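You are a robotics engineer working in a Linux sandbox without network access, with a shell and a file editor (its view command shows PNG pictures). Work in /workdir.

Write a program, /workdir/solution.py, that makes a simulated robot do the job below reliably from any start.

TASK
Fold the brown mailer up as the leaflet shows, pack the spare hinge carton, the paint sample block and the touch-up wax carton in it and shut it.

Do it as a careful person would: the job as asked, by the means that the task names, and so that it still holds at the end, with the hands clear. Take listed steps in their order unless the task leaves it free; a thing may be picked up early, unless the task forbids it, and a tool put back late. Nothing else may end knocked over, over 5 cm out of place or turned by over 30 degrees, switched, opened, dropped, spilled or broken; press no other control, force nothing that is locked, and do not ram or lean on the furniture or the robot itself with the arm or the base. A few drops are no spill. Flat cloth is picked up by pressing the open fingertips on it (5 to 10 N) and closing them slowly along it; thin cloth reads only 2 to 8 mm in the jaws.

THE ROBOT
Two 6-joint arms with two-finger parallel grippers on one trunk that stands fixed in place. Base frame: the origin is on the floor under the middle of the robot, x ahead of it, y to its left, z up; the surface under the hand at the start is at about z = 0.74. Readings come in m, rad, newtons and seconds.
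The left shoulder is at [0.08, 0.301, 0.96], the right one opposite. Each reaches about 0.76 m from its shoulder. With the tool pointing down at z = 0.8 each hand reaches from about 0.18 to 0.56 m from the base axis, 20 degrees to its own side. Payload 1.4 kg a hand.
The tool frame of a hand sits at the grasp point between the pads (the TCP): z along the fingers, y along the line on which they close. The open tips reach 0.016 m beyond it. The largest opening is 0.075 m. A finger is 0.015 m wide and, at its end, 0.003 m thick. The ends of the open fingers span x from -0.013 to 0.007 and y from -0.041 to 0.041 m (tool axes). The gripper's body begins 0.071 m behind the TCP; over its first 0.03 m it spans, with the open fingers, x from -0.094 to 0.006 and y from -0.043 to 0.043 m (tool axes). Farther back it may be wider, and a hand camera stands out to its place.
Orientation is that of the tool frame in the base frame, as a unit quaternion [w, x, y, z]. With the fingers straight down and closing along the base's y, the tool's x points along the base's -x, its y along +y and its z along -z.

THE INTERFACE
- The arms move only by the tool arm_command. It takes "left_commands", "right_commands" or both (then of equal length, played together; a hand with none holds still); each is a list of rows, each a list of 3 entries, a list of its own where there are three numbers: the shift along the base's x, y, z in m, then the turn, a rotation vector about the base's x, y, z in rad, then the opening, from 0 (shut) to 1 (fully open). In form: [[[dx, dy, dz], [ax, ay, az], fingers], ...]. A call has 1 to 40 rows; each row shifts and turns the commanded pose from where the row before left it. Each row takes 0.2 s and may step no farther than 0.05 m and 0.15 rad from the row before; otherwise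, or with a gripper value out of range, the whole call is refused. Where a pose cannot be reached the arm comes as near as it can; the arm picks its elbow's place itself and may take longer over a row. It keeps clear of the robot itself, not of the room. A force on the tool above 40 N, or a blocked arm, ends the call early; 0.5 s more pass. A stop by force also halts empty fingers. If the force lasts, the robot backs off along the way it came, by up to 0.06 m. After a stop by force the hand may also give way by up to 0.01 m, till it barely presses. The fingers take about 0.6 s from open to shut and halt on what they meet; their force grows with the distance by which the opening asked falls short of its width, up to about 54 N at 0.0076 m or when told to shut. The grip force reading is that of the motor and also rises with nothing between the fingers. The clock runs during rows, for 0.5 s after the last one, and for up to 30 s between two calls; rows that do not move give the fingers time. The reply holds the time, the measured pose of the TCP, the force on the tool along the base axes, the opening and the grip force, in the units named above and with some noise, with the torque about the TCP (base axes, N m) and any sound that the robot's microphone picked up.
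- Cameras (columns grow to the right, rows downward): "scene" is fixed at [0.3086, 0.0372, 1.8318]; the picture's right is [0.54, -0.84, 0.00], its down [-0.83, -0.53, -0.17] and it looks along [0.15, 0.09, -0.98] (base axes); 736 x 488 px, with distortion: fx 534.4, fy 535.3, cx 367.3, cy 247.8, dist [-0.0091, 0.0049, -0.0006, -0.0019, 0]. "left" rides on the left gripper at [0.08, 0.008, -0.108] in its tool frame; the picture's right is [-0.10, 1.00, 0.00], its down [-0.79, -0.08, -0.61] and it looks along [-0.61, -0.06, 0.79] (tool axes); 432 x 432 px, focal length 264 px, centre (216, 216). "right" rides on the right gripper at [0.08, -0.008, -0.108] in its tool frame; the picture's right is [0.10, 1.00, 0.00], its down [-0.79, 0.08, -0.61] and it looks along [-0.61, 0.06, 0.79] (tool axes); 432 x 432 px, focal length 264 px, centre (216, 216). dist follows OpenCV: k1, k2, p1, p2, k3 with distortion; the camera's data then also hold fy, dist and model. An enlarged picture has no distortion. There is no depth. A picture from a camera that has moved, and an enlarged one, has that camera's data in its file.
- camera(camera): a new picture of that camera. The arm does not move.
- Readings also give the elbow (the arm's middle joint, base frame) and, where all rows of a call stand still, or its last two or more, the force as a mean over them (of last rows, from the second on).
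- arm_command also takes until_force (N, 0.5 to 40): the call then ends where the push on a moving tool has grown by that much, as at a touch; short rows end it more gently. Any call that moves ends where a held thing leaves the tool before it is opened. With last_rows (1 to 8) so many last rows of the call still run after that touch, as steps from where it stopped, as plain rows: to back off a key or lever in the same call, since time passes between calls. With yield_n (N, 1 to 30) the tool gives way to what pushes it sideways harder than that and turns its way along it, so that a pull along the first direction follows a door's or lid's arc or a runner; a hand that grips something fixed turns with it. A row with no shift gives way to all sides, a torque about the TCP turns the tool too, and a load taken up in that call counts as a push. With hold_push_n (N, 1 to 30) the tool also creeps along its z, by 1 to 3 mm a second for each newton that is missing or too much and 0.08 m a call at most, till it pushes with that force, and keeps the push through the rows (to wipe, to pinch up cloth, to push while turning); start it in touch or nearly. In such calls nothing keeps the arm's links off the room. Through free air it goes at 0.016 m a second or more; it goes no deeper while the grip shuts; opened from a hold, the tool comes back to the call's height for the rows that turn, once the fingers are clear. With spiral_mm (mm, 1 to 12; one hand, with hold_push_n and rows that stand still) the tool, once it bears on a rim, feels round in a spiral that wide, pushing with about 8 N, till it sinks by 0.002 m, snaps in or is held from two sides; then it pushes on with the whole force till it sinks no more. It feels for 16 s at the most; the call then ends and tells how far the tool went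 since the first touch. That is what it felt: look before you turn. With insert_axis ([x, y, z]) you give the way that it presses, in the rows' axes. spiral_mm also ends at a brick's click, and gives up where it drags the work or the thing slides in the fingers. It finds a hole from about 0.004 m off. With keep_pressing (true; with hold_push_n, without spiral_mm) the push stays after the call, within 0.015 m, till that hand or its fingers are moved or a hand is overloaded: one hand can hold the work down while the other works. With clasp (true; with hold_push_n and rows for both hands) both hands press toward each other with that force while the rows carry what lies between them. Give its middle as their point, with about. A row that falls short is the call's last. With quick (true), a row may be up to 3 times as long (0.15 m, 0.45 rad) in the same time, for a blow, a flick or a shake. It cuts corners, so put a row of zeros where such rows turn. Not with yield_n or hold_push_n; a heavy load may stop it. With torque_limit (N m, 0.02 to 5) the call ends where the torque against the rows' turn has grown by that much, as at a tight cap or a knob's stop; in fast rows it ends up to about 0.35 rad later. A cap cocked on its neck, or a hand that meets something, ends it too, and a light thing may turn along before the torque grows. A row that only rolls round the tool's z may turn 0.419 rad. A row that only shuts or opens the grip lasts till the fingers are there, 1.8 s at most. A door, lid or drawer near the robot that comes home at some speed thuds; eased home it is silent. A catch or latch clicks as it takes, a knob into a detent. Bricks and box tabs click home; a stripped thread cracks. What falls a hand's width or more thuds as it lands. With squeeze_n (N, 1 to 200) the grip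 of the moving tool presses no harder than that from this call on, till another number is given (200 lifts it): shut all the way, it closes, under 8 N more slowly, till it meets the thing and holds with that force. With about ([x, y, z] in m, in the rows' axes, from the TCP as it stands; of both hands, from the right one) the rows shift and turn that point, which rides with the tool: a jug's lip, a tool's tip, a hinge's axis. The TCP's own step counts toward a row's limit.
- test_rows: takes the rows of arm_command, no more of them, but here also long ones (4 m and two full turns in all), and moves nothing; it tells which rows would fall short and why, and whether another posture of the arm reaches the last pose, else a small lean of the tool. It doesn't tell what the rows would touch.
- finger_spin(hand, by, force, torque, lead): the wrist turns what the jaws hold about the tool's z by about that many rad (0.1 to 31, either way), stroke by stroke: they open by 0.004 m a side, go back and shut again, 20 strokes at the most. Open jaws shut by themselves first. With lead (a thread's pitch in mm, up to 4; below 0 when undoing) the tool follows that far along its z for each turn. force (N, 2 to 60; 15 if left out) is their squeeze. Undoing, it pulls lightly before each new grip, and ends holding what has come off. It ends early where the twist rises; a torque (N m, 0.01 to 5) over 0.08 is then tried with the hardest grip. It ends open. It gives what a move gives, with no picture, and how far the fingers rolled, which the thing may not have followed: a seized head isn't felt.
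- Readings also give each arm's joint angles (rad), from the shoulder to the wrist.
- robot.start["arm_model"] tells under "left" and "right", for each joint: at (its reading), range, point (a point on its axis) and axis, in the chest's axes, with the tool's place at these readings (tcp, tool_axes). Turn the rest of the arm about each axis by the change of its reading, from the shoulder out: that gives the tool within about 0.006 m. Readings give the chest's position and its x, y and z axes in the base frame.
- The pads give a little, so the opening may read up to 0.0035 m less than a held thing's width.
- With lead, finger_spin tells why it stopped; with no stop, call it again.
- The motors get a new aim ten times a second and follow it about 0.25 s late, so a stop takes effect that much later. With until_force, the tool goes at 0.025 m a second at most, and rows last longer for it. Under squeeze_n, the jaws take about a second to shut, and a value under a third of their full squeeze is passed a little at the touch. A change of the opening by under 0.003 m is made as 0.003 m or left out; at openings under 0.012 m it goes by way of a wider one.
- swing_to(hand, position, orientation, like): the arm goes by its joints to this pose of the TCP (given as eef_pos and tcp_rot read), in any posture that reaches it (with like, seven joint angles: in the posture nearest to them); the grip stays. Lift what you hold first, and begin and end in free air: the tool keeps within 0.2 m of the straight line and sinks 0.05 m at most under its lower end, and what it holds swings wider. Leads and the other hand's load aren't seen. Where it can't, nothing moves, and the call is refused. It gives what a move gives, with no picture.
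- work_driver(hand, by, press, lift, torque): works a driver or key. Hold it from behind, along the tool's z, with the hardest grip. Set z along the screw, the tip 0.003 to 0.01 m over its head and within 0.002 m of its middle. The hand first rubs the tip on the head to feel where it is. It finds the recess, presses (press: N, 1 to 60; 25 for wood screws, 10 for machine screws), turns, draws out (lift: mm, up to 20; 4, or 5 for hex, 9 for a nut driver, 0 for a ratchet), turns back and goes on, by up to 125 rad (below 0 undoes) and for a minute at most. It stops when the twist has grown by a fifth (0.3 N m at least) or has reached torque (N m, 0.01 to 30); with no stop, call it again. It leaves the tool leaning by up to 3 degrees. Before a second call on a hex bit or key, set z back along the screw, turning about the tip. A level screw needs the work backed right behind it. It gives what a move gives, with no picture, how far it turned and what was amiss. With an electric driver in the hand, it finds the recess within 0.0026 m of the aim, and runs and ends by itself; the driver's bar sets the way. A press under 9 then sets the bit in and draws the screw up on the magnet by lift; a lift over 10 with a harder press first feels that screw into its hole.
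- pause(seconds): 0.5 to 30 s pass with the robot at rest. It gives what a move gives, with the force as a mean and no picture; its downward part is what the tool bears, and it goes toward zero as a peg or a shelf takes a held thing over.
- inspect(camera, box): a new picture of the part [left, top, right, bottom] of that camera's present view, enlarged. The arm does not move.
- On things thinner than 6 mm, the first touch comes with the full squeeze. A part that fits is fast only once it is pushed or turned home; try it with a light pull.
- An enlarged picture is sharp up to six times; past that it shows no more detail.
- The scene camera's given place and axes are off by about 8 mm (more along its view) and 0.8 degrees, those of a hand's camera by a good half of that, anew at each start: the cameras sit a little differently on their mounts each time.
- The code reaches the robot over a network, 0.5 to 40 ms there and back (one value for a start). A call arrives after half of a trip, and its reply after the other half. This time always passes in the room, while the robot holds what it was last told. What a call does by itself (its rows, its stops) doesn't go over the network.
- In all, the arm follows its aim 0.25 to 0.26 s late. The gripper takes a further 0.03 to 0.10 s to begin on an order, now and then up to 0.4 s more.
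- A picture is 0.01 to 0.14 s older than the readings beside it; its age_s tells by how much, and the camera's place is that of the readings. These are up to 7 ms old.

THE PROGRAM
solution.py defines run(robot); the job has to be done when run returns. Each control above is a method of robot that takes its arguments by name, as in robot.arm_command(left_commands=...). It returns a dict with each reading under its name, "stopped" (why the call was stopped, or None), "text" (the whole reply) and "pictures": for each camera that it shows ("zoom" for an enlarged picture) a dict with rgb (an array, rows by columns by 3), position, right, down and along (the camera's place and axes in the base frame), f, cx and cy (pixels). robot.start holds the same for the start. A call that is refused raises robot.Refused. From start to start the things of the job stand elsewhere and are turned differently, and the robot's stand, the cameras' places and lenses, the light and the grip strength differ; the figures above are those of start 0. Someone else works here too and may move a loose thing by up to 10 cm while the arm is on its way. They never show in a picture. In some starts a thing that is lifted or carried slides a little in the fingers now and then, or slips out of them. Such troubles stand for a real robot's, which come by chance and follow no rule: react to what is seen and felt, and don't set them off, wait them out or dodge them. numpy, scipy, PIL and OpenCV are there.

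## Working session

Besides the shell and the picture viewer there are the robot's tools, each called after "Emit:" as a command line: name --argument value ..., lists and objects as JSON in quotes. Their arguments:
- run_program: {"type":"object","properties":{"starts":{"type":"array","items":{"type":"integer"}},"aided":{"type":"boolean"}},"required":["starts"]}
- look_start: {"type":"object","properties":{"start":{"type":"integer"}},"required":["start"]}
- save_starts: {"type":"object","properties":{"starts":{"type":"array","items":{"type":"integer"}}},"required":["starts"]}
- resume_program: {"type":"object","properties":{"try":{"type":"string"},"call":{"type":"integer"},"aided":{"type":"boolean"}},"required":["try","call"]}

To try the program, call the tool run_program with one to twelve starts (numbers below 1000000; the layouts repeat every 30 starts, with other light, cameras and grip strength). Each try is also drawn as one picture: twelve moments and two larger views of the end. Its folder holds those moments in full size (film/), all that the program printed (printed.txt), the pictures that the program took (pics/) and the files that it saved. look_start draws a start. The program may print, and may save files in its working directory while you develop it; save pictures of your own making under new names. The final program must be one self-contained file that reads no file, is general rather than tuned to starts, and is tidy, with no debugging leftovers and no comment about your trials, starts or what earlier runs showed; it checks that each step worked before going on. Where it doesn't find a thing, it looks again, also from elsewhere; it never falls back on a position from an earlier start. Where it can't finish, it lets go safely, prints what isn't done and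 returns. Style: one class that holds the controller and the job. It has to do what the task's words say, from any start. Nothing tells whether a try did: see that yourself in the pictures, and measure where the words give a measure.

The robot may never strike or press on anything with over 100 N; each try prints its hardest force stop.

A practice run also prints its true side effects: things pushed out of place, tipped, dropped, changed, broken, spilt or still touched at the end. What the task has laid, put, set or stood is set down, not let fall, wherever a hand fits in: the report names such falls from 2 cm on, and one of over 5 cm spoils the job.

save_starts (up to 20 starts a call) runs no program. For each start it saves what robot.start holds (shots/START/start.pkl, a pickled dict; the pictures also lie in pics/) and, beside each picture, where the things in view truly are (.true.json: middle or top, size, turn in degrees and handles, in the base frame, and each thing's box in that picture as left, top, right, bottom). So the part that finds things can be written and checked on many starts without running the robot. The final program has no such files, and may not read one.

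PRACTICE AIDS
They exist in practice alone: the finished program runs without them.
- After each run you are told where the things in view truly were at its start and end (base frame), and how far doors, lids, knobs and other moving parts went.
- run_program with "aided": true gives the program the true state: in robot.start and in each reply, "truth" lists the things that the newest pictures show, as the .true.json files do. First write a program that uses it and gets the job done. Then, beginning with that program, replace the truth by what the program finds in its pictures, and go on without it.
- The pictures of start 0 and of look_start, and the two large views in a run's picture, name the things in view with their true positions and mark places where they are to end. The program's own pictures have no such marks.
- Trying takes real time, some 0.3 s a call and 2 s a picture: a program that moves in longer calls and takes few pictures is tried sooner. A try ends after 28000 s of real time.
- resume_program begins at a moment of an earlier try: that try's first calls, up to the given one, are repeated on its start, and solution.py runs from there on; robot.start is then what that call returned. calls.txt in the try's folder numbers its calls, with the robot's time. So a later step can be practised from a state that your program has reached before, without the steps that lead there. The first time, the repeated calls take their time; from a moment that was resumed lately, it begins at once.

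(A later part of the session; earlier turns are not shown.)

```bash
cd /workdir; cat src/lid.py src/job.py
```

```text
    # ---- Folding the wings and the flap, and shutting the lid ----

    def lid_frame(self):
        """The middle of the lid's crease, and by how much the lid leans forward."""
        return self.point('lid', 0, 0.1263), self.fold('back') + self.fold('lid') - 90

    def hold_front(self, h):
        """Holds the mailer by its front wall, with the hand leaning out of the other's way."""
        U, _, s, P = self.frame(h)
        p = P(s * 0.052, -0.0625, 0.045)
        self.swing(h, p + 0.06 * Z, turn(U, -1) @ lean(s * U, 48, s * U), 0.045)
        load = self.track(h, [to(p + 0.035 * Z)], speed=0.02)
        self.move({h: [to(p, force=load), to(width=0, force=load, rows=6), to(force=load - 12 * Z, rows=3)]}, 0.015, squeeze_n=35)

    def leave_front(self, h):
        self.move({h: [to(rows=3), to(width=0.035, rows=4), to(self.arms[h].goal.p + 0.06 * Z)]}, 0.02)
        self.swing(h, *self.post(h))

    def on_wing(self, h, angle, width, out=0.0):
        """The fingers astride the wing when it is folded by angle, or drawn back from there by out."""
        (U, _, s, _), (hinge, tilt) = self.frame(h), self.lid_frame()
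        Q = turn(Z, -s * angle)
        R = Q @ lean(s * U, 45, s * U)
        return to(hinge + s * 0.092 * U + turn(U, tilt) @ (0.078 * Z + s * 0.028 * Q @ U) - out * R[:, 2], R, width)

    def crease_wing(self, h):
        """Pinches a wing and twists it inward."""
        (U, V, s, _), first = self.frame(h), self.fold('wing' + SIDE[h])
        start = self.on_wing(h, first, 0.045, 0.06)
        self.swing(h, start.p + 0.04 * s * U - 0.05 * V, start.R, start.width)
        self.move({h: [start, self.on_wing(h, first, 0.045), to(width=0, rows=6)]}, 0.02, squeeze_n=30)
        self.track(h, [self.on_wing(h, a, 0) for a in np.linspace(first, 100, 7)[1:]], limit=4, gain=0.5)
        self.move({h: [self.on_wing(h, 75, 0), self.on_wing(h, 48, 0), to(width=0.038, rows=3), self.on_wing(h, 48, 0.038, 0.06)]}, 0.02)
        self.shift(h, 0.05 * s * U)
        self.expect('wing' + SIDE[h], 50, 10)
        self.expect('lid', self.fold('lid'), 5)

    def flatten_wing(self, h):
        """Pushes the creased wing round with one finger and pinches it against the lid."""
        (U, V, s, _), (hinge, tilt), first = self.frame(h), self.lid_frame(), self.fold('wing' + SIDE[h])
        d, hinge, R = s * U, hinge + s * 0.092 * U, lean(s * U, 55, -s * U)

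        def behind(angle, force, gap=0.0):
            r, t = cos(angle) * d - sin(angle) * V, -cos(angle) * V - sin(angle) * d
            Q = turn(U, tilt + np.interp(angle, [45, 80, 140], [0, 1, -5]))
            width = 0.014 + 0.046 * sin(max(angle, 90))
            return to(hinge + Q @ (0.062 * Z + 0.046 * r) - (0.004 + gap) * t + (width / 2 + CARD / 2) * V, R, width, force * t)

        start = behind(first, 0, 0.025)
        self.swing(h, start.p + 0.08 * d, R, start.width)
        load = self.track(h, [start, start], speed=0.03)
        self.track(h, [behind(a, 4 * min(1, (a - first) / 50)) for a in np.linspace(first, 150, 11)], load)
        self.move({h: to(hinge + turn(U, tilt) @ (0.062 * Z - 0.037 * d - CARD * V), width=0, rows=5)}, wait=10, squeeze_n=15)
        self.move({h: [behind(a, 0) for a in (150, 120, 90, 75)]}, 0.015)
        self.shift(h, 0.09 * d, 0.03 * d - 0.1 * V, speed=0.03)
        self.swing(h, *self.post(h))
        self.expect('wing' + SIDE[h], 88, 8)
        self.expect('lid', self.fold('lid'), 6)

    def crease_flap(self, h):
        """Pinches the flap and turns it forward while it leans the lid back, which overfolds it."""
        (U, V, s, _), (hinge, tilt) = self.frame(h), self.lid_frame()

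        def grip(flap, lid, width=None, force=0.0, hand=None):
            p = hinge + s * 0.04 * U + turn(U, lid) @ (0.116 * Z) + turn(U, flap) @ (0.035 * Z)
            return to(p, turn(U, flap if hand is None else hand) @ lean(s * U, 27, s * U), width, force * turn(U, lid) @ V)

        first = max(25, tilt + self.fold('flap'))
        start = grip(tilt + self.fold('flap'), tilt, hand=first + 3)
        self.swing(h, start.p - 0.06 * V + 0.05 * Z, start.R, 0.068)
        load = self.track(h, [to(start.p + 0.05 * Z - 0.01 * V), to(start.p + 0.04 * Z)], speed=0.02)
        self.move({h: [to(start.p, force=load), to(width=0, force=load, rows=6)]}, 0.02, squeeze_n=30)
        self.track(h, [grip(first + (82 - first) * k, tilt - k * (58 + tilt), force=4.5 * min(1, 4 * k)) for k in np.linspace(0.1, 1, 10)],
                   limit=7, gain=0.5)
        self.pause(10)
        self.move({h: [grip(75, -40, force=3), grip(62, -20, force=1)]}, 0.015)
        self.move({h: grip(70, -8, hand=58)}, 0.015, wait=2, squeeze_n=10)
        last = grip(74, -8, hand=58)
        self.move({h: [to(last.p, width=0.038, rows=3), to(last.p - 0.06 * last.R[:, 2])]}, wait=1)
        self.swing(h, *self.post(h))
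        self.expect('flap', 82, 10)
        self.expect('lid', -18, 10)

    def lower_lid(self, h):
        """Grips the lid and its flap as a wedge and lowers them till the flap's end is inside the front wall."""
        (U, V, s, _), (hinge, tilt), first = self.frame(h), self.lid_frame(), self.fold('flap')
        hinge, R = hinge + s * 0.035 * U, lean(s * U, 27, s * U)

        def on_corner(flap, force, gap=0.0):
            lid, hand = tilt + np.interp(flap, [86, 130], [0, 8]), np.interp(flap, [86, 130], [18, 4])
            r = turn(U, lid + flap) @ Z
            p, width = 0.117 * turn(U, lid) @ Z + 0.031 * r, 0.031 * sin(lid + flap - hand) + np.interp(flap, [100, 135], [0.024, 0.014])
            return to(hinge + p + (0.005 + gap) * np.cross(r, U) + (width / 2 + CARD / 2) * turn(U, hand) @ V,
                      turn(U, hand) @ R, width, -force * unit(p))

        def wedge(lid):
            return to(hinge + turn(U, lid) @ (0.091 * Z - 0.0145 * V), turn(U, min(lid, 55)) @ R, 0.033, -3 * Z)

        start = on_corner(first, 0, 0.02)
        self.swing(h, start.p + 0.02 * Z - 0.07 * V + 0.04 * s * U, start.R, start.width)
        load = self.track(h, [to(start.p + 0.02 * Z), start], speed=0.02)
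        load = self.track(h, [on_corner(a, min(4, (a - first) / 10)) for a in np.linspace(first, 128, 5)], load, 5, 0.5)
        load = self.track(h, [wedge(a) for a in (-5, 5, 15, 22)], load, 4, 0.4)
        self.leave_front(other(h))
        self.track(h, [wedge(a) for a in (30, 40, 48, 55, 61, 66, 70, 70)], load, 3, 0.4)
        self.expect('lid', 158 - self.fold('back'), 6)
        self.expect('flap', 125, 12)
        self.doubt[[0, 1, 3]] = 0.005, 0.005, 2

    def on_lid(self, h, angle, force, gap=0.0):
        """The shut fingertips on top of the lid when it leans forward by angle."""
        (U, V, s, _), hinge = self.frame(h), self.lid_frame()[0]
        (r, t), R = polar(-V, 90 - angle), stance(s * U, 35)
        return to(hinge + s * 0.035 * U + 0.085 * r + (CARD + gap) * t - corner(R, -t), R, 0, -force * t)

    def press_lid(self, h):
        """Takes the lid over from the other hand, which draws out, and presses it home."""
        (U, _, s, _), o, tilt = self.frame(h), other(h), self.lid_frame()[1]
        start = self.on_lid(h, tilt, 0, 0.02)
        self.swing(h, start.p + 0.03 * Z + 0.02 * s * U, start.R, 0)
        load = self.track(h, [start, start])
        self.move({h: to(self.on_lid(h, tilt, 0).p, force=load - 2 * Z)}, 0.01, wait=2)
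        grip = self.arms[o].goal
        axes = [turn(U, -up) @ grip.R for up in (0, 10, 30)]
        self.move({o: [to(grip.p - out * R[:, 2] + 0.003 * Z, R) for out, R in zip((0.015, 0.04, 0.08), axes)]}, 0.01)
        self.swing(o, *self.post(o))
        for angle, force in ((76, 3), (82, 6), (88, 8), (90, 12), (90, 20)):
            self.move({h: self.on_lid(h, angle, force)}, 0.008, wait=2)
        self.pause(12)
        self.move({h: [to(rows=4), self.on_lid(h, 90, 0, 0.06)]}, 0.01)
        self.stand_by(h)
        self.expect('lid', 178 - self.fold('back'), 6)
        self.expect('flap', 90, 5)
    # ---- The job ----

    def ensure(self, what, done, action, tries=3):
        """Repeats an action till it is seen to have had its effect."""
        for _ in range(tries):
            if done():
                return
            try:
                action()
            except (RuntimeError, self.robot.Refused) as trouble:
                print(f'Trying to {what}: {trouble}')
                self.retreat()
            if self.calibrated:
                self.look()
        if not done():
            raise RuntimeError(f'could not {what}')

    def retreat(self):
        """Puts down or lets go of what the hands hold, draws them back along their fingers and takes them aside."""
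        for h in HANDS:
            self.take_pose(h)
        for h in sorted(HANDS, key=lambda h: -self.tip(h)[2]):
            steps = [lambda g: to(width=min(OPEN, g.width + 0.012), rows=4), lambda g: to(g.p - 0.07 * g.R[:, 2]),
                     lambda g: to(np.r_[g.p[:2], max(g.p[2], TABLE + 0.12)]), lambda g: to(g.p + 0.1 * outward(h))]
            if self.carried and self.holds(h, self.carried):
                with contextlib.suppress(RuntimeError, self.robot.Refused):
                    self.move({h: to(np.r_[self.arms[h].goal.p[:2], TABLE + 0.006])}, 0.004, until_force=8)
                self.take_pose(h)
            for step in steps:
                try:
                    self.move({h: step(self.arms[h].goal)}, 0.02, squeeze_n=200)
                except (RuntimeError, self.robot.Refused):
                    self.take_pose(h)
        self.carried = None
        for h in HANDS:
            with contextlib.suppress(RuntimeError, self.robot.Refused):
                self.anchor(h)
                self.rest(h)
        if self.calibrated:
            self.doubt = np.maximum(self.doubt, np.r_[0.008, 0.008, 0, 4, 0, 0, 10 * self.loose[1:]])

    def lies_at(self, x, y, yaw, slack):
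        return np.linalg.norm(self.box[:2] - [x, y]) < slack and abs(wrap(self.box[3] - yaw)) < 330 * slack

    def get_ready(self):
        """Calibrates on the flat mailer and sets the things aside."""
        for h in HANDS:
            self.anchor(h)
        self.rest(*HANDS)
        self.survey()
        self.ensure('find the mailer', lambda: self.calibrated, self.calibrate)
        for name in GOODS:
            self.goods[name] = self.seek_goods(name)
        for name in sorted(GOODS, key=lambda n: -abs(self.goods[n][0][1])):
            self.ensure(f'set the {name} aside', lambda: self.parked(name), lambda: self.park(name), 6)
        self.rest(*HANDS)

    def raise_walls(self):
        """Lays the blank with its lid to the left, and folds the front and the back wall up."""
        pose = max(self.table.near + 0.11, min(0.43, self.table.far - 0.255)), -0.07, 0

        def laid(action, slack=0.04):
            if not self.lies_at(*pose, slack):
                self.rest(*HANDS)
            self.ensure('lay the blank straight', lambda: self.lies_at(*pose, slack), lambda: self.slide_blank(*pose), 14)
            action()

        def fold():
            if min(self.fold('front'), self.fold('back')) > 50:
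                return self.refold_walls()
            self.ensure('lift the lid', lambda: self.fold('lid') + self.fold('back') > 4.5, lambda: laid(self.pry_lid), 4)
            self.ensure('bend the back wall', lambda: self.fold('back') > 4, lambda: laid(self.bend_back))
            laid(self.fold_walls)

        laid(lambda: None, 0.015)
        self.ensure('fold the long walls', lambda: min(self.fold('front'), self.fold('back')) > UPRIGHT - 1, fold, 4)
        self.rest(*HANDS)

    def face_mailer(self, slack=0.03):
        """Brings the mailer in front of the robot, with the lid on the far side, and the hands beside it."""
        pose = max(0.405, self.table.near + 0.075), 0, -90
        self.ensure('turn the mailer', lambda: self.lies_at(*pose, slack), lambda: self.carry(*pose), 5)
        for h in HANDS:
            if not self.arms[h].goal.force.any() and np.linalg.norm(self.arms[h].goal.p - self.post(h)[0]) > 0.03:
                self.swing(h, *self.post(h))

    def held(self, h, hold):
        """Has hand h hold the mailer, unless it does already."""
        if not self.arms[h].goal.force.any():
            self.face_mailer()
            hold(h)

    def fold_ears(self):
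        self.face_mailer(0.012)
        for h in HANDS[::-1]:
            for wall in ('back', 'front'):
                self.ensure(f'fold the {h} {wall} ear', lambda: self.fold(f'{wall} ear{SIDE[h]}') > 83,
                            lambda: (self.held(other(h), self.hold_base), self.fold_ear(h, wall)))
            if self.arms[other(h)].goal.force.any():
                self.leave_base(other(h))

    def square_walls(self, h):
        """Stands the long walls where neither they nor their ears are in the way of the side wall."""
        aims = {'front': UPRIGHT, 'back': UPRIGHT + 1}
        for _ in range(6):
            self.peek(h)
            wall = next((w for w in aims if abs(self.fold(w) - UPRIGHT) > 1.7), None)
            if wall is None:
                return
            if wall == 'back':
                self.set_back(h, aims[wall])
            else:
                self.leave_base(other(h))
                self.grip_front(other(h))
                self.set_front(other(h), aims[wall])
                self.hold_base(other(h))
            self.peek(h)
            aims[wall] = np.clip(aims[wall] + 0.6 * (UPRIGHT - self.fold(wall)), 83, 94)

    def stands(self, h):
        """Whether the double wall on the side of hand h stands by itself."""
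        outer, top, inner = (self.fold(name + SIDE[h]) for name in ('outer', 'top', 'inner'))
        return outer > 82 and outer + top + inner > 255

    def fold_sides(self):
        for h in HANDS[::-1]:
            def roll():
                self.ensure(f'raise the {h} side', lambda: self.fold('outer' + SIDE[h]) > 22,
                            lambda: (self.face_mailer(), self.raise_side(h)))
                self.held(other(h), self.hold_base)
                if not self.stands(other(h)):
                    self.square_walls(h)
                self.roll_side(h)
                self.leave_base(other(h))
                self.lock_side(h)

            clicks = self.clicks
            self.ensure(f'roll the {h} side in', lambda: self.stands(h), roll, 4)
            for _ in range(3):
                self.seat_side(h)
                self.look()
                if self.clicks > clicks:
                    break
            for name in ('outer', 'top', 'inner', 'front ear', 'back ear'):
                self.expect(name + SIDE[h], 90, 0)
                self.loose[NAMES.index(name + SIDE[h])] = 0

    def pack_goods(self):
        for name in GOODS:
            self.face_mailer()
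            if name == WAX:
                self.spread('right')
            self.ensure(f'pack the {name}', lambda: not self.goods[name] and self.packed(name),
                        lambda: (self.face_mailer(), self.pack(name)), 5)

    def fold_lid(self):
        """Folds the wings and the flap."""
        for h in HANDS:
            def wing():
                self.held(other(h), self.hold_front)
                self.look()
                if self.fold('wing' + SIDE[h]) < 35:
                    self.crease_wing(h)
                    self.look()
                self.flatten_wing(h)

            self.ensure(f'fold the {h} wing', lambda: self.fold('wing' + SIDE[h]) > 80, wing)
            if h == 'left' and self.arms['right'].goal.force.any():
                self.leave_front('right')
        self.ensure('fold the flap', lambda: self.fold('flap') > 68,
                    lambda: (self.held('left', self.hold_front), self.crease_flap('right')))

    def shut_lid(self):
        def shut():
            self.held('left', self.hold_front)
            self.lower_lid('right')
            self.look()
            self.press_lid('left')

        self.ensure('shut the lid', lambda: self.lid_frame()[1] > 86, shut)

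    def work(self):
        steps = [('getting ready', self.get_ready), ('the long walls', self.raise_walls), ('the ears', self.fold_ears),
                 ('the side walls', self.fold_sides), ('packing', self.pack_goods), ('the wings and the flap', self.fold_lid),
                 ('shutting the lid', self.shut_lid)]
        try:
            while steps:
                steps[0][1]()
                steps.pop(0)
            self.rest(*HANDS)
            print('The mailer is folded, packed and shut.')
        except (RuntimeError, self.robot.Refused) as trouble:
            self.retreat()
            print(f'Stopped: {trouble}. Not done:', ', '.join(name for name, _ in steps))
```

```bash
cd /workdir; cat dev/build.py dev/dev.py dev/dry2.py dev/dryall.sh dev/lk.py dev/lg.py dev/ed.py dev/snap.py; cat dev/r.sh
```

```text
"""build.py [script] -> solution.py (final if no script)"""
import sys,os
os.chdir('/workdir')
parts=[p for p in('init','motion','sight','find','calib','look','goods','walls','sides','lid','job') if os.path.exists(f'src/{p}.py')]
s=open('src/head.py').read()+'\n\nclass Packer:\n'+'\n'.join(open(f'src/{p}.py').read() for p in parts)
if len(sys.argv)>1: s+='\n\n'+open('dev/dev.py').read()+open(f'dev/{sys.argv[1]}.py').read()
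else: s+='\n\ndef run(robot):\n    Packer(robot).work()\n'
open('solution.py','w').write(s); compile(s,'s','exec')
import pickle,glob,sys,traceback,copy
np.set_printoptions(precision=3,suppress=True,linewidth=200)
TN={'front':'front wall','back':'back wall','lid':'lid','flap':'tuck flap'}
for _s,_w in(('-','left'),('+','right')):
    for _a,_b in(('front ear','front ear'),('back ear','back ear'),('wing','lid wing'),('outer','outer wall'),('top','wall top'),('inner','inner wall')): TN[_a+_s]=_w+' '+_b
AB={n:{'front':'FW','back':'BW','lid':'L','flap':'TF'}.get(n) or ''.join(w[0] for w in n[:-1].split()).upper()+n[-1] for n in NAMES[1:]}
def mm(x): return np.round(1000*np.asarray(x)).astype(int)
class Proxy:
    def __init__(s,robot): s.r=robot; s.start=robot.start; s.Refused=robot.Refused; s.n=0; s.T={}; s.seen=set(); s.take(robot.start)
    def take(s,r):
        s.seen=set()
        for t in r.get('truth') or []: n=t['name'].replace('brown mailer ',''); s.T[n]=t; s.seen.add(n)
        return r
    def __getattr__(s,k):
        def f(**kw):
            s.n+=1; r=s.take(getattr(s.r,k)(**kw))
            if r.get('stopped'): print('#%d STOP'%s.n,r['stopped'][:140],r['left_joint angles'],r['right_joint angles'],file=s.f)
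            return r
        return f
class Dev(Packer):
    def __init__(s,robot):
        robot=Proxy(robot); s.f=open('log.txt','w',buffering=1); s.data=[]; robot.f=s.f; s.rng=np.random.default_rng(0)
        if 'arm_model' in robot.start and robot.start['time']<1: super().__init__(robot); return
        key=(robot.start['time'],robot.start['left_joint angles'])
        best=min(((abs(k[0]-key[0])+np.abs(np.subtract(k[1],key[1])).sum(),-int(f.split('/')[-2][:3]),f,k) for f in glob.glob('/workdir/runs/*/keys.pkl') for k in pickle.load(open(f,'rb'))))
        d=pickle.load(open(best[2].replace('keys.pkl','snap%.1f.pkl'%best[3][0]),'rb')); robot.n,T=d.pop('proxy'); robot.T={**T,**robot.T}
        s.__dict__.update(d); s.robot=robot; s.cut_pieces(); s.note('resumed',best[2],best[0])
    def note(s,*a): print('#%d'%s.robot.n,*a,file=s.f)
    def snap(s,name):
        s.pause(0.5); key=(s.reading['time'],tuple(s.reading['left_joint angles']))
        d={k:v for k,v in s.__dict__.items() if k not in('robot','f','data','keys')}; d['proxy']=(s.robot.n,s.robot.T)
        d['reading']={k:v for k,v in s.reading.items() if k!='pictures'}
        pickle.dump(d,open('snap%.1f.pkl'%key[0],'wb')); s.keys=getattr(s,'keys',[])+[key]; pickle.dump(s.keys,open('keys.pkl','wb')); s.note('SNAP',name,s.angles())
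    def true_box(s):
        T=s.robot.T; m=T['brown mailer']
        return np.array([*m['centre'][:2],0,m['yaw'],0,0]+[T.get(TN[n],{'now':0})['now'] for n in NAMES[1:]],float)
    def angles(s,only=None):
        T=s.robot.T
        if 'brown mailer' not in T: return ''
        m=T['brown mailer']
        return ' '.join('%s=%.0f'%(AB[n],T[TN[n]]['now'])+('' if TN[n] in s.robot.seen else '?') for n in NAMES[1:] if TN[n] in T and abs(T[TN[n]]['now'])>1)+' @%d,%d/%.0f'%(*mm(m['centre'][:2]),m['yaw'])+(' t%d'%m['tilt'] if m['tilt'] else '')
    def move(s,paths,*a,**k):
        try: super().move(paths,*a,**k)
        finally:
            fr=sys._getframe(1); names=[]
            while fr and len(names)<3:
                if fr.f_code.co_name not in('<lambda>','ensure','attempt','main','run'): names.append(fr.f_code.co_name)
                fr=fr.f_back
                if fr and fr.f_code.co_name=='main': break
            s.note('  ','<'.join(names),*[f"{h[0]} e{mm(s.tip(h)-s.arms[h].goal.p)} F{np.round(s.arms[h].goal.force).astype(int)} w{1000*s.width(h):.0f}" for h in paths],s.reading.get('heard',''),s.angles())
def run(robot):
    d=Dev(robot)
    try: main(d)
    except Exception as e: d.note(traceback.format_exc()[-900:]); print('FAILED',repr(e)[:200])
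    pickle.dump(d.data,open('data.pkl','wb'))
def _view(s,camera,target=None,radius=None):
    v=Packer.view(s,camera,target,radius); v.n=s.robot.n; v.camera=camera; return v
def mapped(s):
    t=s.true_box(); c0,c1,da=s.gauge; t[:3]=c1+turn(Z,da)@(t[:3]-c0); t[3]=wrap(t[3]+da); return t
def mapped_goods(s,n):
    T=s.robot.T[n]; c0,c1,da=s.gauge; p=c1+turn(Z,da)@(np.r_[T['centre'][:2],0]-c0); return p+TABLE*Z,T['yaw']+da
def set_gauge(s):
    t=s.true_box(); s.gauge=(t[:3].copy(),s.box[:3].copy(),wrap(s.box[3]-t[3]))
def true_look(s,*cams):
    views=[s.view('scene',s.place(0,0.03,0.04),0.28)]+[s.view(h) for h in HANDS]
    t=s.mapped(); s.data.append(dict(n=s.robot.n,views=[{k:getattr(v,k) for k in('n','camera','eye','axes','f','centre')} for v in views],box=s.box.copy(),doubt=s.doubt.copy(),true=t.copy(),tilt=s.robot.T['brown mailer']['tilt'],where=sys._getframe(1).f_code.co_name))
    s.note('LOOK',mm(t[:2]-s.box[:2]),round(wrap(t[3]-s.box[3]),1),s.angles()); s.box=t; s.doubt[:]=0
Dev.view=_view; Dev.mapped=mapped; Dev.mapped_goods=mapped_goods; Dev.set_gauge=set_gauge; Dev.true_look=true_look
def start_up(d):
    for h in HANDS: d.anchor(h)
    d.rest(*HANDS); d.survey(); d.calibrate(); d.set_gauge(); d.note('gauge',d.gauge,d.table.near,d.table.far); d.snap('calibrated')
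def park_all(d):
    for n in GOODS: d.goods[n]=d.seek_goods(n)
    for n in sorted(GOODS,key=lambda n:-abs(d.goods[n][0][1])):
        for _ in range(4):
            if d.parked(n): break
            d.park(n)
        T=d.mapped_goods(n); x=d.goods[n]; d.note('PARKED',n,mm(T[0][:2]),round(T[1]),x and (mm(x[0][:2]-T[0][:2]),round(wrap(x[1]-T[1],180))))
    d.rest(*HANDS); d.look()
def to_A(d):
    x=max(d.table.near+0.11,min(0.43,d.table.far-0.255))
    for _ in range(10):
        if np.linalg.norm(d.box[:2]-[x,-0.07])<0.015 and abs(wrap(d.box[3]))<5: break
        d.slide_blank(x,-0.07,0); d.look()
def to_B(d):
    x=max(0.405,d.table.near+0.075)
    d.rest('left'); d.carry(x,-0.02,-90); d.look(); d.carry(x,0,-90); d.rest('right'); d.look()
def ears(d):
    for h in('right','left'):
        d.hold_base(other(h)); d.fold_ear(h,'back'); d.fold_ear(h,'front'); d.stand_by(h); d.leave_base(other(h)); d.look()
def side(d,h):
    d.lift_side(h); d.hold_base(other(h),18); d.roll_side(h); d.leave_base(other(h)); d.lock_side(h); d.look(); d.seat_side(h); d.look()
def square(d,h):
    aim={'front':UPRIGHT,'back':UPRIGHT+1}
    d.look()
    for _ in range(5):
        off=[w for w in aim if abs(d.fold(w)-UPRIGHT)>1.9]
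        if not off: return
        w=off[0]
        if w=='front': d.leave_base(other(h)); d.grip_front(other(h)); d.set_front(other(h),aim[w]); d.hold_base(other(h),18)
        else: d.set_back(h,aim[w])
        d.look(); d.note('SET',w,aim[w],d.fold(w)); aim[w]+=0.6*(UPRIGHT-d.fold(w))
def side(d,h):
    d.raise_side(h)
    if h=='right': square(d,h)
    else: d.look()
    d.note('ROLL',d.fold('front'),d.fold('back')); d.roll_side(h); d.leave_base(other(h)); d.lock_side(h); d.look(); d.seat_side(h); d.look()
def s_A(d):
    start_up(d); park_all(d); to_A(d)
def s_bent(d):
    for i in range(3):
        try: d.pry_lid(); d.look()
        except RuntimeError as e: d.note('RETRY',e); d.take_pose('left'); d.shift('left',0.05*Z); d.shift('right',0.05*Z); d.rest(*HANDS); d.look()
        if d.fold('lid')>3.5: break
    d.bend_back(); d.look()
def s_walls(d): d.fold_walls(); d.look()
def s_B(d): to_B(d)
def s_ears(d): ears(d)
def s_side1(d): side(d,'right')
def s_side2(d): side(d,'left')
def s_packed(d):
    for n in GOODS:
        if n==WAX: d.spread('right')
        d.pack(n); d.look(); T=d.mapped_goods(n); x=d.goods[n]; Q=turn(Z,-d.box[3]); d.note('PACKED',n,mm(Q@(T[0]-d.place(0,0,0)))[:2],round(wrap(T[1]-d.box[3]-90,180)),x and mm(x[0]-T[0])[:2])
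def s_wings(d):
    for h in HANDS:
        d.hold_front(other(h)); d.look(); d.crease_wing(h); d.look(); d.flatten_wing(h); d.look()
        if h=='left': d.leave_front('right')
def s_flap(d): d.crease_flap('right'); d.look()
def s_shut(d): d.lower_lid('right'); d.look(); d.press_lid('left'); d.look()
ST='A bent walls B ears side1 side2 packed wings flap shut'.split()
def stages(d,a,b=None):
    Dev.look=Dev.true_look
    for n in ST[ST.index(a) if a else 0:ST.index(b)+1 if b else None]:
        globals()['s_'+n](d); d.snap(n)
        if n in('walls','side1','side2','shut'): print(n,d.angles())
        if n[:4]=='side' and min(d.fold(k+'+-'[int(n[4])-1]) for k in('top','inner'))<80: return
"""dry2.py start[,start..] : runs solution.py's main on a kinematic fake robot; vision replaced by expectations"""
import sys,pickle,json,numpy as np,os,traceback
sys.path.insert(0,'/workdir'); sys.path.insert(0,'/workdir/dev'); os.makedirs('/tmp/dry',exist_ok=True); os.chdir('/tmp/dry')
import solution as S
from scipy.spatial.transform import Rotation as Rot
class Fake:
    Refused=KeyError
    def __init__(s,st):
        s.start=pickle.load(open(f'/workdir/shots/{st}/start.pkl','rb'))
        s.start['truth']=json.load(open(f'/workdir/shots/{st}/pics/000_scene.true.json'))['things']
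        s.r={k:v for k,v in s.start.items() if k not in('truth','pictures')}; s.rows=0
    def arm_command(s,**kw):
        s.r=dict(s.r)
        for h in S.HANDS:
            if h+'_commands' in kw:
                assert 0<len(kw[h+'_commands'])<=40; s.rows+=len(kw[h+'_commands'])
                a=s.d.arms[h]; q=np.zeros(7); q[S.JOINTS]=a.q-a.offset-s.d.bend(h,a.q); a.pull=q[S.JOINTS]; s.r[h+'_joint angles']=list(q); s.r[h+'_gripper_width']=a.goal.width
                s.r[h+'_eef_pos']=list(a.sent[0]); s.r[h+'_tcp_rot']=list(np.roll(Rot.from_matrix(a.sent[1]).as_quat(),1))
        return s.r
    def camera(s,camera): return dict(pictures={camera:s.start['pictures'][camera]})
    def inspect(s,camera,box): return dict(pictures={'zoom':s.start['pictures'][camera]})
    def pause(s,seconds): return s.r
    def swing_to(s,**k): return s.r
def make(st):
    f=Fake(st); f.d=d=S.Dev(f); return d
def fake_vision(d):
    D=S.Dev; T=d.robot.T
    for n,xy in((S.HINGE,(.45,.4)),(S.PAINT,(.33,.45)),(S.WAX,(.35,-.4))): T.setdefault(n,dict(centre=[*xy,0],yaw=0))
    def cal(s): s.box=s.true_box()
    def spot(s,view,name,around,span,floor=0): return (np.array(around,float),s.yaw0[name]) if span==0.05 else s.now[name]
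    d.now={n:(np.r_[T[n]['centre'][:2],S.TABLE],T[n]['yaw']) for n in S.GOODS}
    def setd(s,h,name,p,*a):
        g=s.arms[h].goal; x=S.unit(g.R[:,0]*[1,1,0]); s.now[name]=((p-0.015*x)*[1,1,0]+S.TABLE*S.Z,np.degrees(np.arctan2(x[1],x[0]))); S.Packer.set_down(s,h,name,p,*a)
    def pull(s,h,name):
        S.Packer.pull(s,h,name); p,y=s.now[name]; s.now[name]=(p+0.07*S.unit(0.42*(S.X+S.outward(h))+S.TABLE*S.Z-p),y); print('[pull %s %.2f %.2f %d]'%(name[:5],*p[:2],y),end=' ')
    sb=S.Packer.slide_blank; D.slide_blank=lambda s,*a:(print('/',end=''),sb(s,*a)); D.calibrate=cal; D.true_look=D.look=lambda s,*a,**k:None; D.snap=lambda s,n:None; D.holds=lambda s,h,n:True
    D.spot_goods=lambda s,v,n,*a,**k:s.now[n]; D.seek_goods=lambda s,n:(s.rest(*S.HANDS),s.now[n])[1]; D.set_down=setd; D.pull=pull; D.angles=lambda s:''
    d.survey(); t=d.table; t.near=min(t.near,0.35); t.far=t.near+0.48; d.survey=lambda:None; D.view=lambda s,*a:None
if __name__=='__main__':
    V=S.Dev.view
    for st in (range(30) if sys.argv[1]=='all' else map(int,sys.argv[1].split(','))):
        S.Dev.view=V; d=make(st); fake_vision(d); print(st,end=': ')
        import io,contextlib
        try:
            S.print=lambda *a,**k:None; S.main(d); print('ok',d.robot.r.rows//5,'s',[d.parked(n) for n in S.GOODS].count(False) or '')
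        except Exception as e: print(repr(e)[:70],'<'.join(f.name for f in traceback.extract_tb(e.__traceback__)[:1:-1]),'%.2f %.2f'%(d.table.near,d.table.far))
cd /workdir; rm -f /tmp/d*,*.txt; for g in 0,1,2,3,4,5,6,7,8,9,10,11,12,13,14 15,16,17,18,19,20,21,22,23,24,25,26,27,28,29; do python3 dev/dry2.py $g > /tmp/d$g.txt & done; wait; cat /tmp/d*,*.txt | grep -v 'ok ' | sed 's/\[pull[^]]*\]//g'; cat /tmp/d*,*.txt | grep -c 'ok '
"""lk.py RUN_START [from [to]]: offline look vs truth"""
import sys,json,time; sys.path.insert(0,'/workdir/dev')
from snap import *
import cv2
def looks(run):
    r,s=run.split('_'); D='/workdir/runs/%03d_start%s/'%(int(r),s)
    data=pickle.load(open(D+'data.pkl','rb')); names=sorted(os.path.basename(f)[:-4] for f in glob.glob(D+'pics/*.png'))
    names=sorted(names,key=lambda n:int(n.split('_')[0])); tr=[names[i:i+3] for i in range(len(names)-2) if [n.split('_')[1] for n in names[i:i+3]]==['zoom','left','right'] and int(names[i+2].split('_')[0])-int(names[i].split('_')[0])==2]
    for e,t in zip(data[::-1],tr[::-1]): e['files']=[D+'pics/'+n for n in t]
    return data
def views(d,e):
    out=[]
    for v,f in zip(e['views'],e['files']):
        p=json.load(open(f+'.json')); p['rgb']=cv2.imread(f+'.png')[...,::-1]; w=d.prepare(p); assert np.linalg.norm(w.eye-v['eye'])<0.08
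        w.eye,w.axes,w.rgb=v['eye'],v['axes'],p['rgb']; out.append(w)
    return out
def draw(d,vs,box,true=None,size=480):
    out=[]
    for v in vs:
        k=size/v.rgb.shape[0]; im=cv2.resize(np.ascontiguousarray(v.rgb[...,::-1]),None,fx=k,fy=k); im=np.clip(im*(110/np.median(im)),0,255).astype(np.uint8)
        for b,c in((true,(0,255,0)),(box,(0,0,255))):
            if b is not None:
                for a,q in d.lines(v,b).pixels*k*16: cv2.line(im,tuple((a-8).astype(int)),tuple((q-8).astype(int)),c,1,cv2.LINE_AA,4)
        out.append(im)
    return np.hstack(out)
def diff(b,t,tol=1.5):
    return '%d,%d/%.1f '%(*S.mm(b[:2]-t[:2]),S.wrap(b[3]-t[3]))+' '.join('%s=%.0f(%.0f)'%(S.AB[n],b[6+i],t[6+i]) for i,n in enumerate(S.NAMES[1:]) if abs(b[6+i]-t[6+i])>(tol if i<2 else 2.5*tol))
if __name__=='__main__':
    d=load('119_1',0); a=sys.argv+['0','99'][len(sys.argv)-2:]; D=looks(a[1]); last=None
    for i,e in enumerate(D):
        if not int(a[2])<=i<=int(a[3]): continue
        d.box,d.doubt=e['box'].copy(),e['doubt'].copy()
        if last is not None: same=(e['box']==D[i-1]['true']); d.box[same]=last[same]
        vs=views(d,e); t=time.time(); d.update(vs); last=d.box.copy()
        print(i,e['where'][:8],'s%.0f %.0fs'%(d.score,time.time()-t),diff(d.box,e['true']))
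        if os.environ.get('P'): cv2.imwrite('/tmp/a.png',draw(d,vs,d.box,e['true'] if os.environ['P']=='2' else None))
"""lg.py RUN_START from-regex [to-regex] [skip-regex]: compact log, only changed angles"""
import sys,re
r,s=sys.argv[1].split('_'); L=open('/workdir/runs/%03d_start%s/log.txt'%(int(r),s)).read().splitlines()
a=sys.argv+['']*4; on=False; last={}
print('==',sys.argv[1])
for l in L:
    if not l.startswith('#'): continue
    if not on and re.search(a[2],l): on=True
    m=re.search(r' ((?:[A-Z]+[+-]?=-?\d+\?? )*)@(\S+)( t\d+)?$',l); ch=''
    if m:
        cur={k:v.rstrip('?') for k,v in(x.split('=') for x in m[1].split())}; cur['@']=m[2]+(m[3] or '')
        for k in last:
            if k not in cur: cur[k]='0'
        if on and re.search(a[4] or 'swing<|rest<|rest ',l): continue
        ch=' '.join((k+'='+v).replace('@=','@') for k,v in cur.items() if last.get(k,'0')!=v and(k=='@' or abs(int(v)-int(last.get(k,0)))>1 or not on))
        last={k:(v if k=='@' or not on or abs(int(v)-int(last.get(k,0)))>1 else last.get(k,'0')) for k,v in cur.items()}; l=l[:m.start()]
    if on:
        print(re.sub(r'\s+',' ',re.sub(r'<\S+','',l).replace('[ ','[').replace('F[0 0 0]','').replace(' w0',''))[:150].replace('[ ','['),ch)
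        if a[3] and re.search(a[3],l): break
def sub(f,*pairs):
    f='/workdir/'+f if '/' in f else f'/workdir/src/{f}.py'; s=open(f).read()
    for a,b in zip(pairs[::2],pairs[1::2]):
        assert a in s,(f,a); s=s.replace(a,b)
    open(f,'w').write(s)
def method(f,text):
    """replaces or appends the methods in text"""
    import re
    f=f'/workdir/src/{f}.py'; s=open(f).read()
    split=lambda t:re.split(r'(?m)^(?<!@staticmethod\n)(?=    (?:def |@staticmethod|@property))',t.replace('@property\n','@property~'))
    name=lambda m:(re.search(r'def (\w+)',m) or [0,0])[1]
    old=split(s)
    for m in split(text.strip('\n')+'\n'):
        if not name(m): continue
        i=next((i for i,o in enumerate(old) if name(o)==name(m)),None)
        if i is None: old.append(m)
        else: old[i]=m
    open(f,'w').write('\n'.join(o.rstrip('\n')+'\n' for o in old if o.strip()).replace('@property~','@property\n'))
def drop(f,*names):
    import re
    f=f'/workdir/src/{f}.py'; s=open(f).read()
    old=re.split(r'(?m)^(?<!@staticmethod\n)(?=    (?:def |@staticmethod|@property))',s.replace('@property\n','@property~'))
    open(f,'w').write('\n'.join(o.rstrip('\n')+'\n' for o in old if o.strip() and (re.search(r'def (\w+)',o) or [0,0])[1] not in names).replace('@property~','@property\n'))
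import sys,pickle,glob,re,os,numpy as np
sys.path.insert(0,'/workdir'); os.makedirs('/tmp/dry',exist_ok=True); os.chdir('/tmp/dry')
import solution as S
def load(run,i):
    r,s=run.split('_'); D='/workdir/runs/%03d_start%s/'%(int(r),s); k=pickle.load(open(D+'keys.pkl','rb'))[i]
    d=S.Packer.__new__(S.Packer); d.__dict__.update(pickle.load(open(D+'snap%.1f.pkl'%k[0],'rb'))); d.cut_pieces(); return d
# r.sh FROM [TO]: build a dev script that runs these stages
cd /workdir; echo "def main(d): stages(d,'$1',${2:+'$2'}${2:-None} if 0 else None)" > /dev/null
if [ -n "$2" ]; then echo "def main(d): stages(d,'$1','$2')" > dev/r.py; else echo "def main(d): stages(d,'$1')" > dev/r.py; fi; python3 dev/build.py r
```

```bash
cd /workdir; ls runs/119_start1/pics | head -30 | tr '\n' ' '; echo; ls runs/119_start1/pics | wc -l; head -40 runs/119_start1/calls.txt | cut -c1-100; df -h . | tail -1; du -sh runs
```

```text
000_left.json 000_left.png 000_right.json 000_right.png 000_scene.json 000_scene.png 007_scene.json 007_scene.png 008_zoom.json 008_zoom.png 009_zoom.json 009_zoom.png 013_left.json 013_left.png 015_left.json 015_left.png 018_left.json 018_left.png 020_left.json 020_left.png 023_left.json 023_left.png 025_left.json 025_left.png 028_left.json 028_left.png 030_left.json 030_left.png 033_left.json 033_left.png 
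230
1 0.8 s swing_to
2 1.5 s swing_to
3 2.3 s arm_command
4 3.0 s arm_command
5 7.4 s arm_command
6 7.4 s camera
7 7.5 s inspect
8 14.7 s inspect
9 24.4 s arm_command
10 24.4 s camera
11 27.2 s arm_command
12 27.3 s camera
13 30.2 s arm_command
14 30.2 s camera
15 32.6 s arm_command
16 32.7 s camera
17 35.7 s arm_command
18 35.7 s camera
19 38.9 s arm_command
20 38.9 s camera
21 42.5 s arm_command
22 42.5 s camera
23 45.5 s arm_command
24 45.6 s camera
25 48.6 s arm_command
26 48.6 s camera
27 51.2 s arm_command
28 51.2 s camera
29 54.4 s arm_command
30 54.4 s camera
31 59.0 s arm_command
32 59.1 s camera
33 61.9 s arm_command
34 61.9 s camera
35 69.1 s arm_command
36 69.2 s camera
37 71.5 s arm_command
38 71.6 s camera
39 74.6 s arm_command
40 74.6 s camera
/dev/vda        252G  3.2G   78G   4% /
1.7G	runs
```

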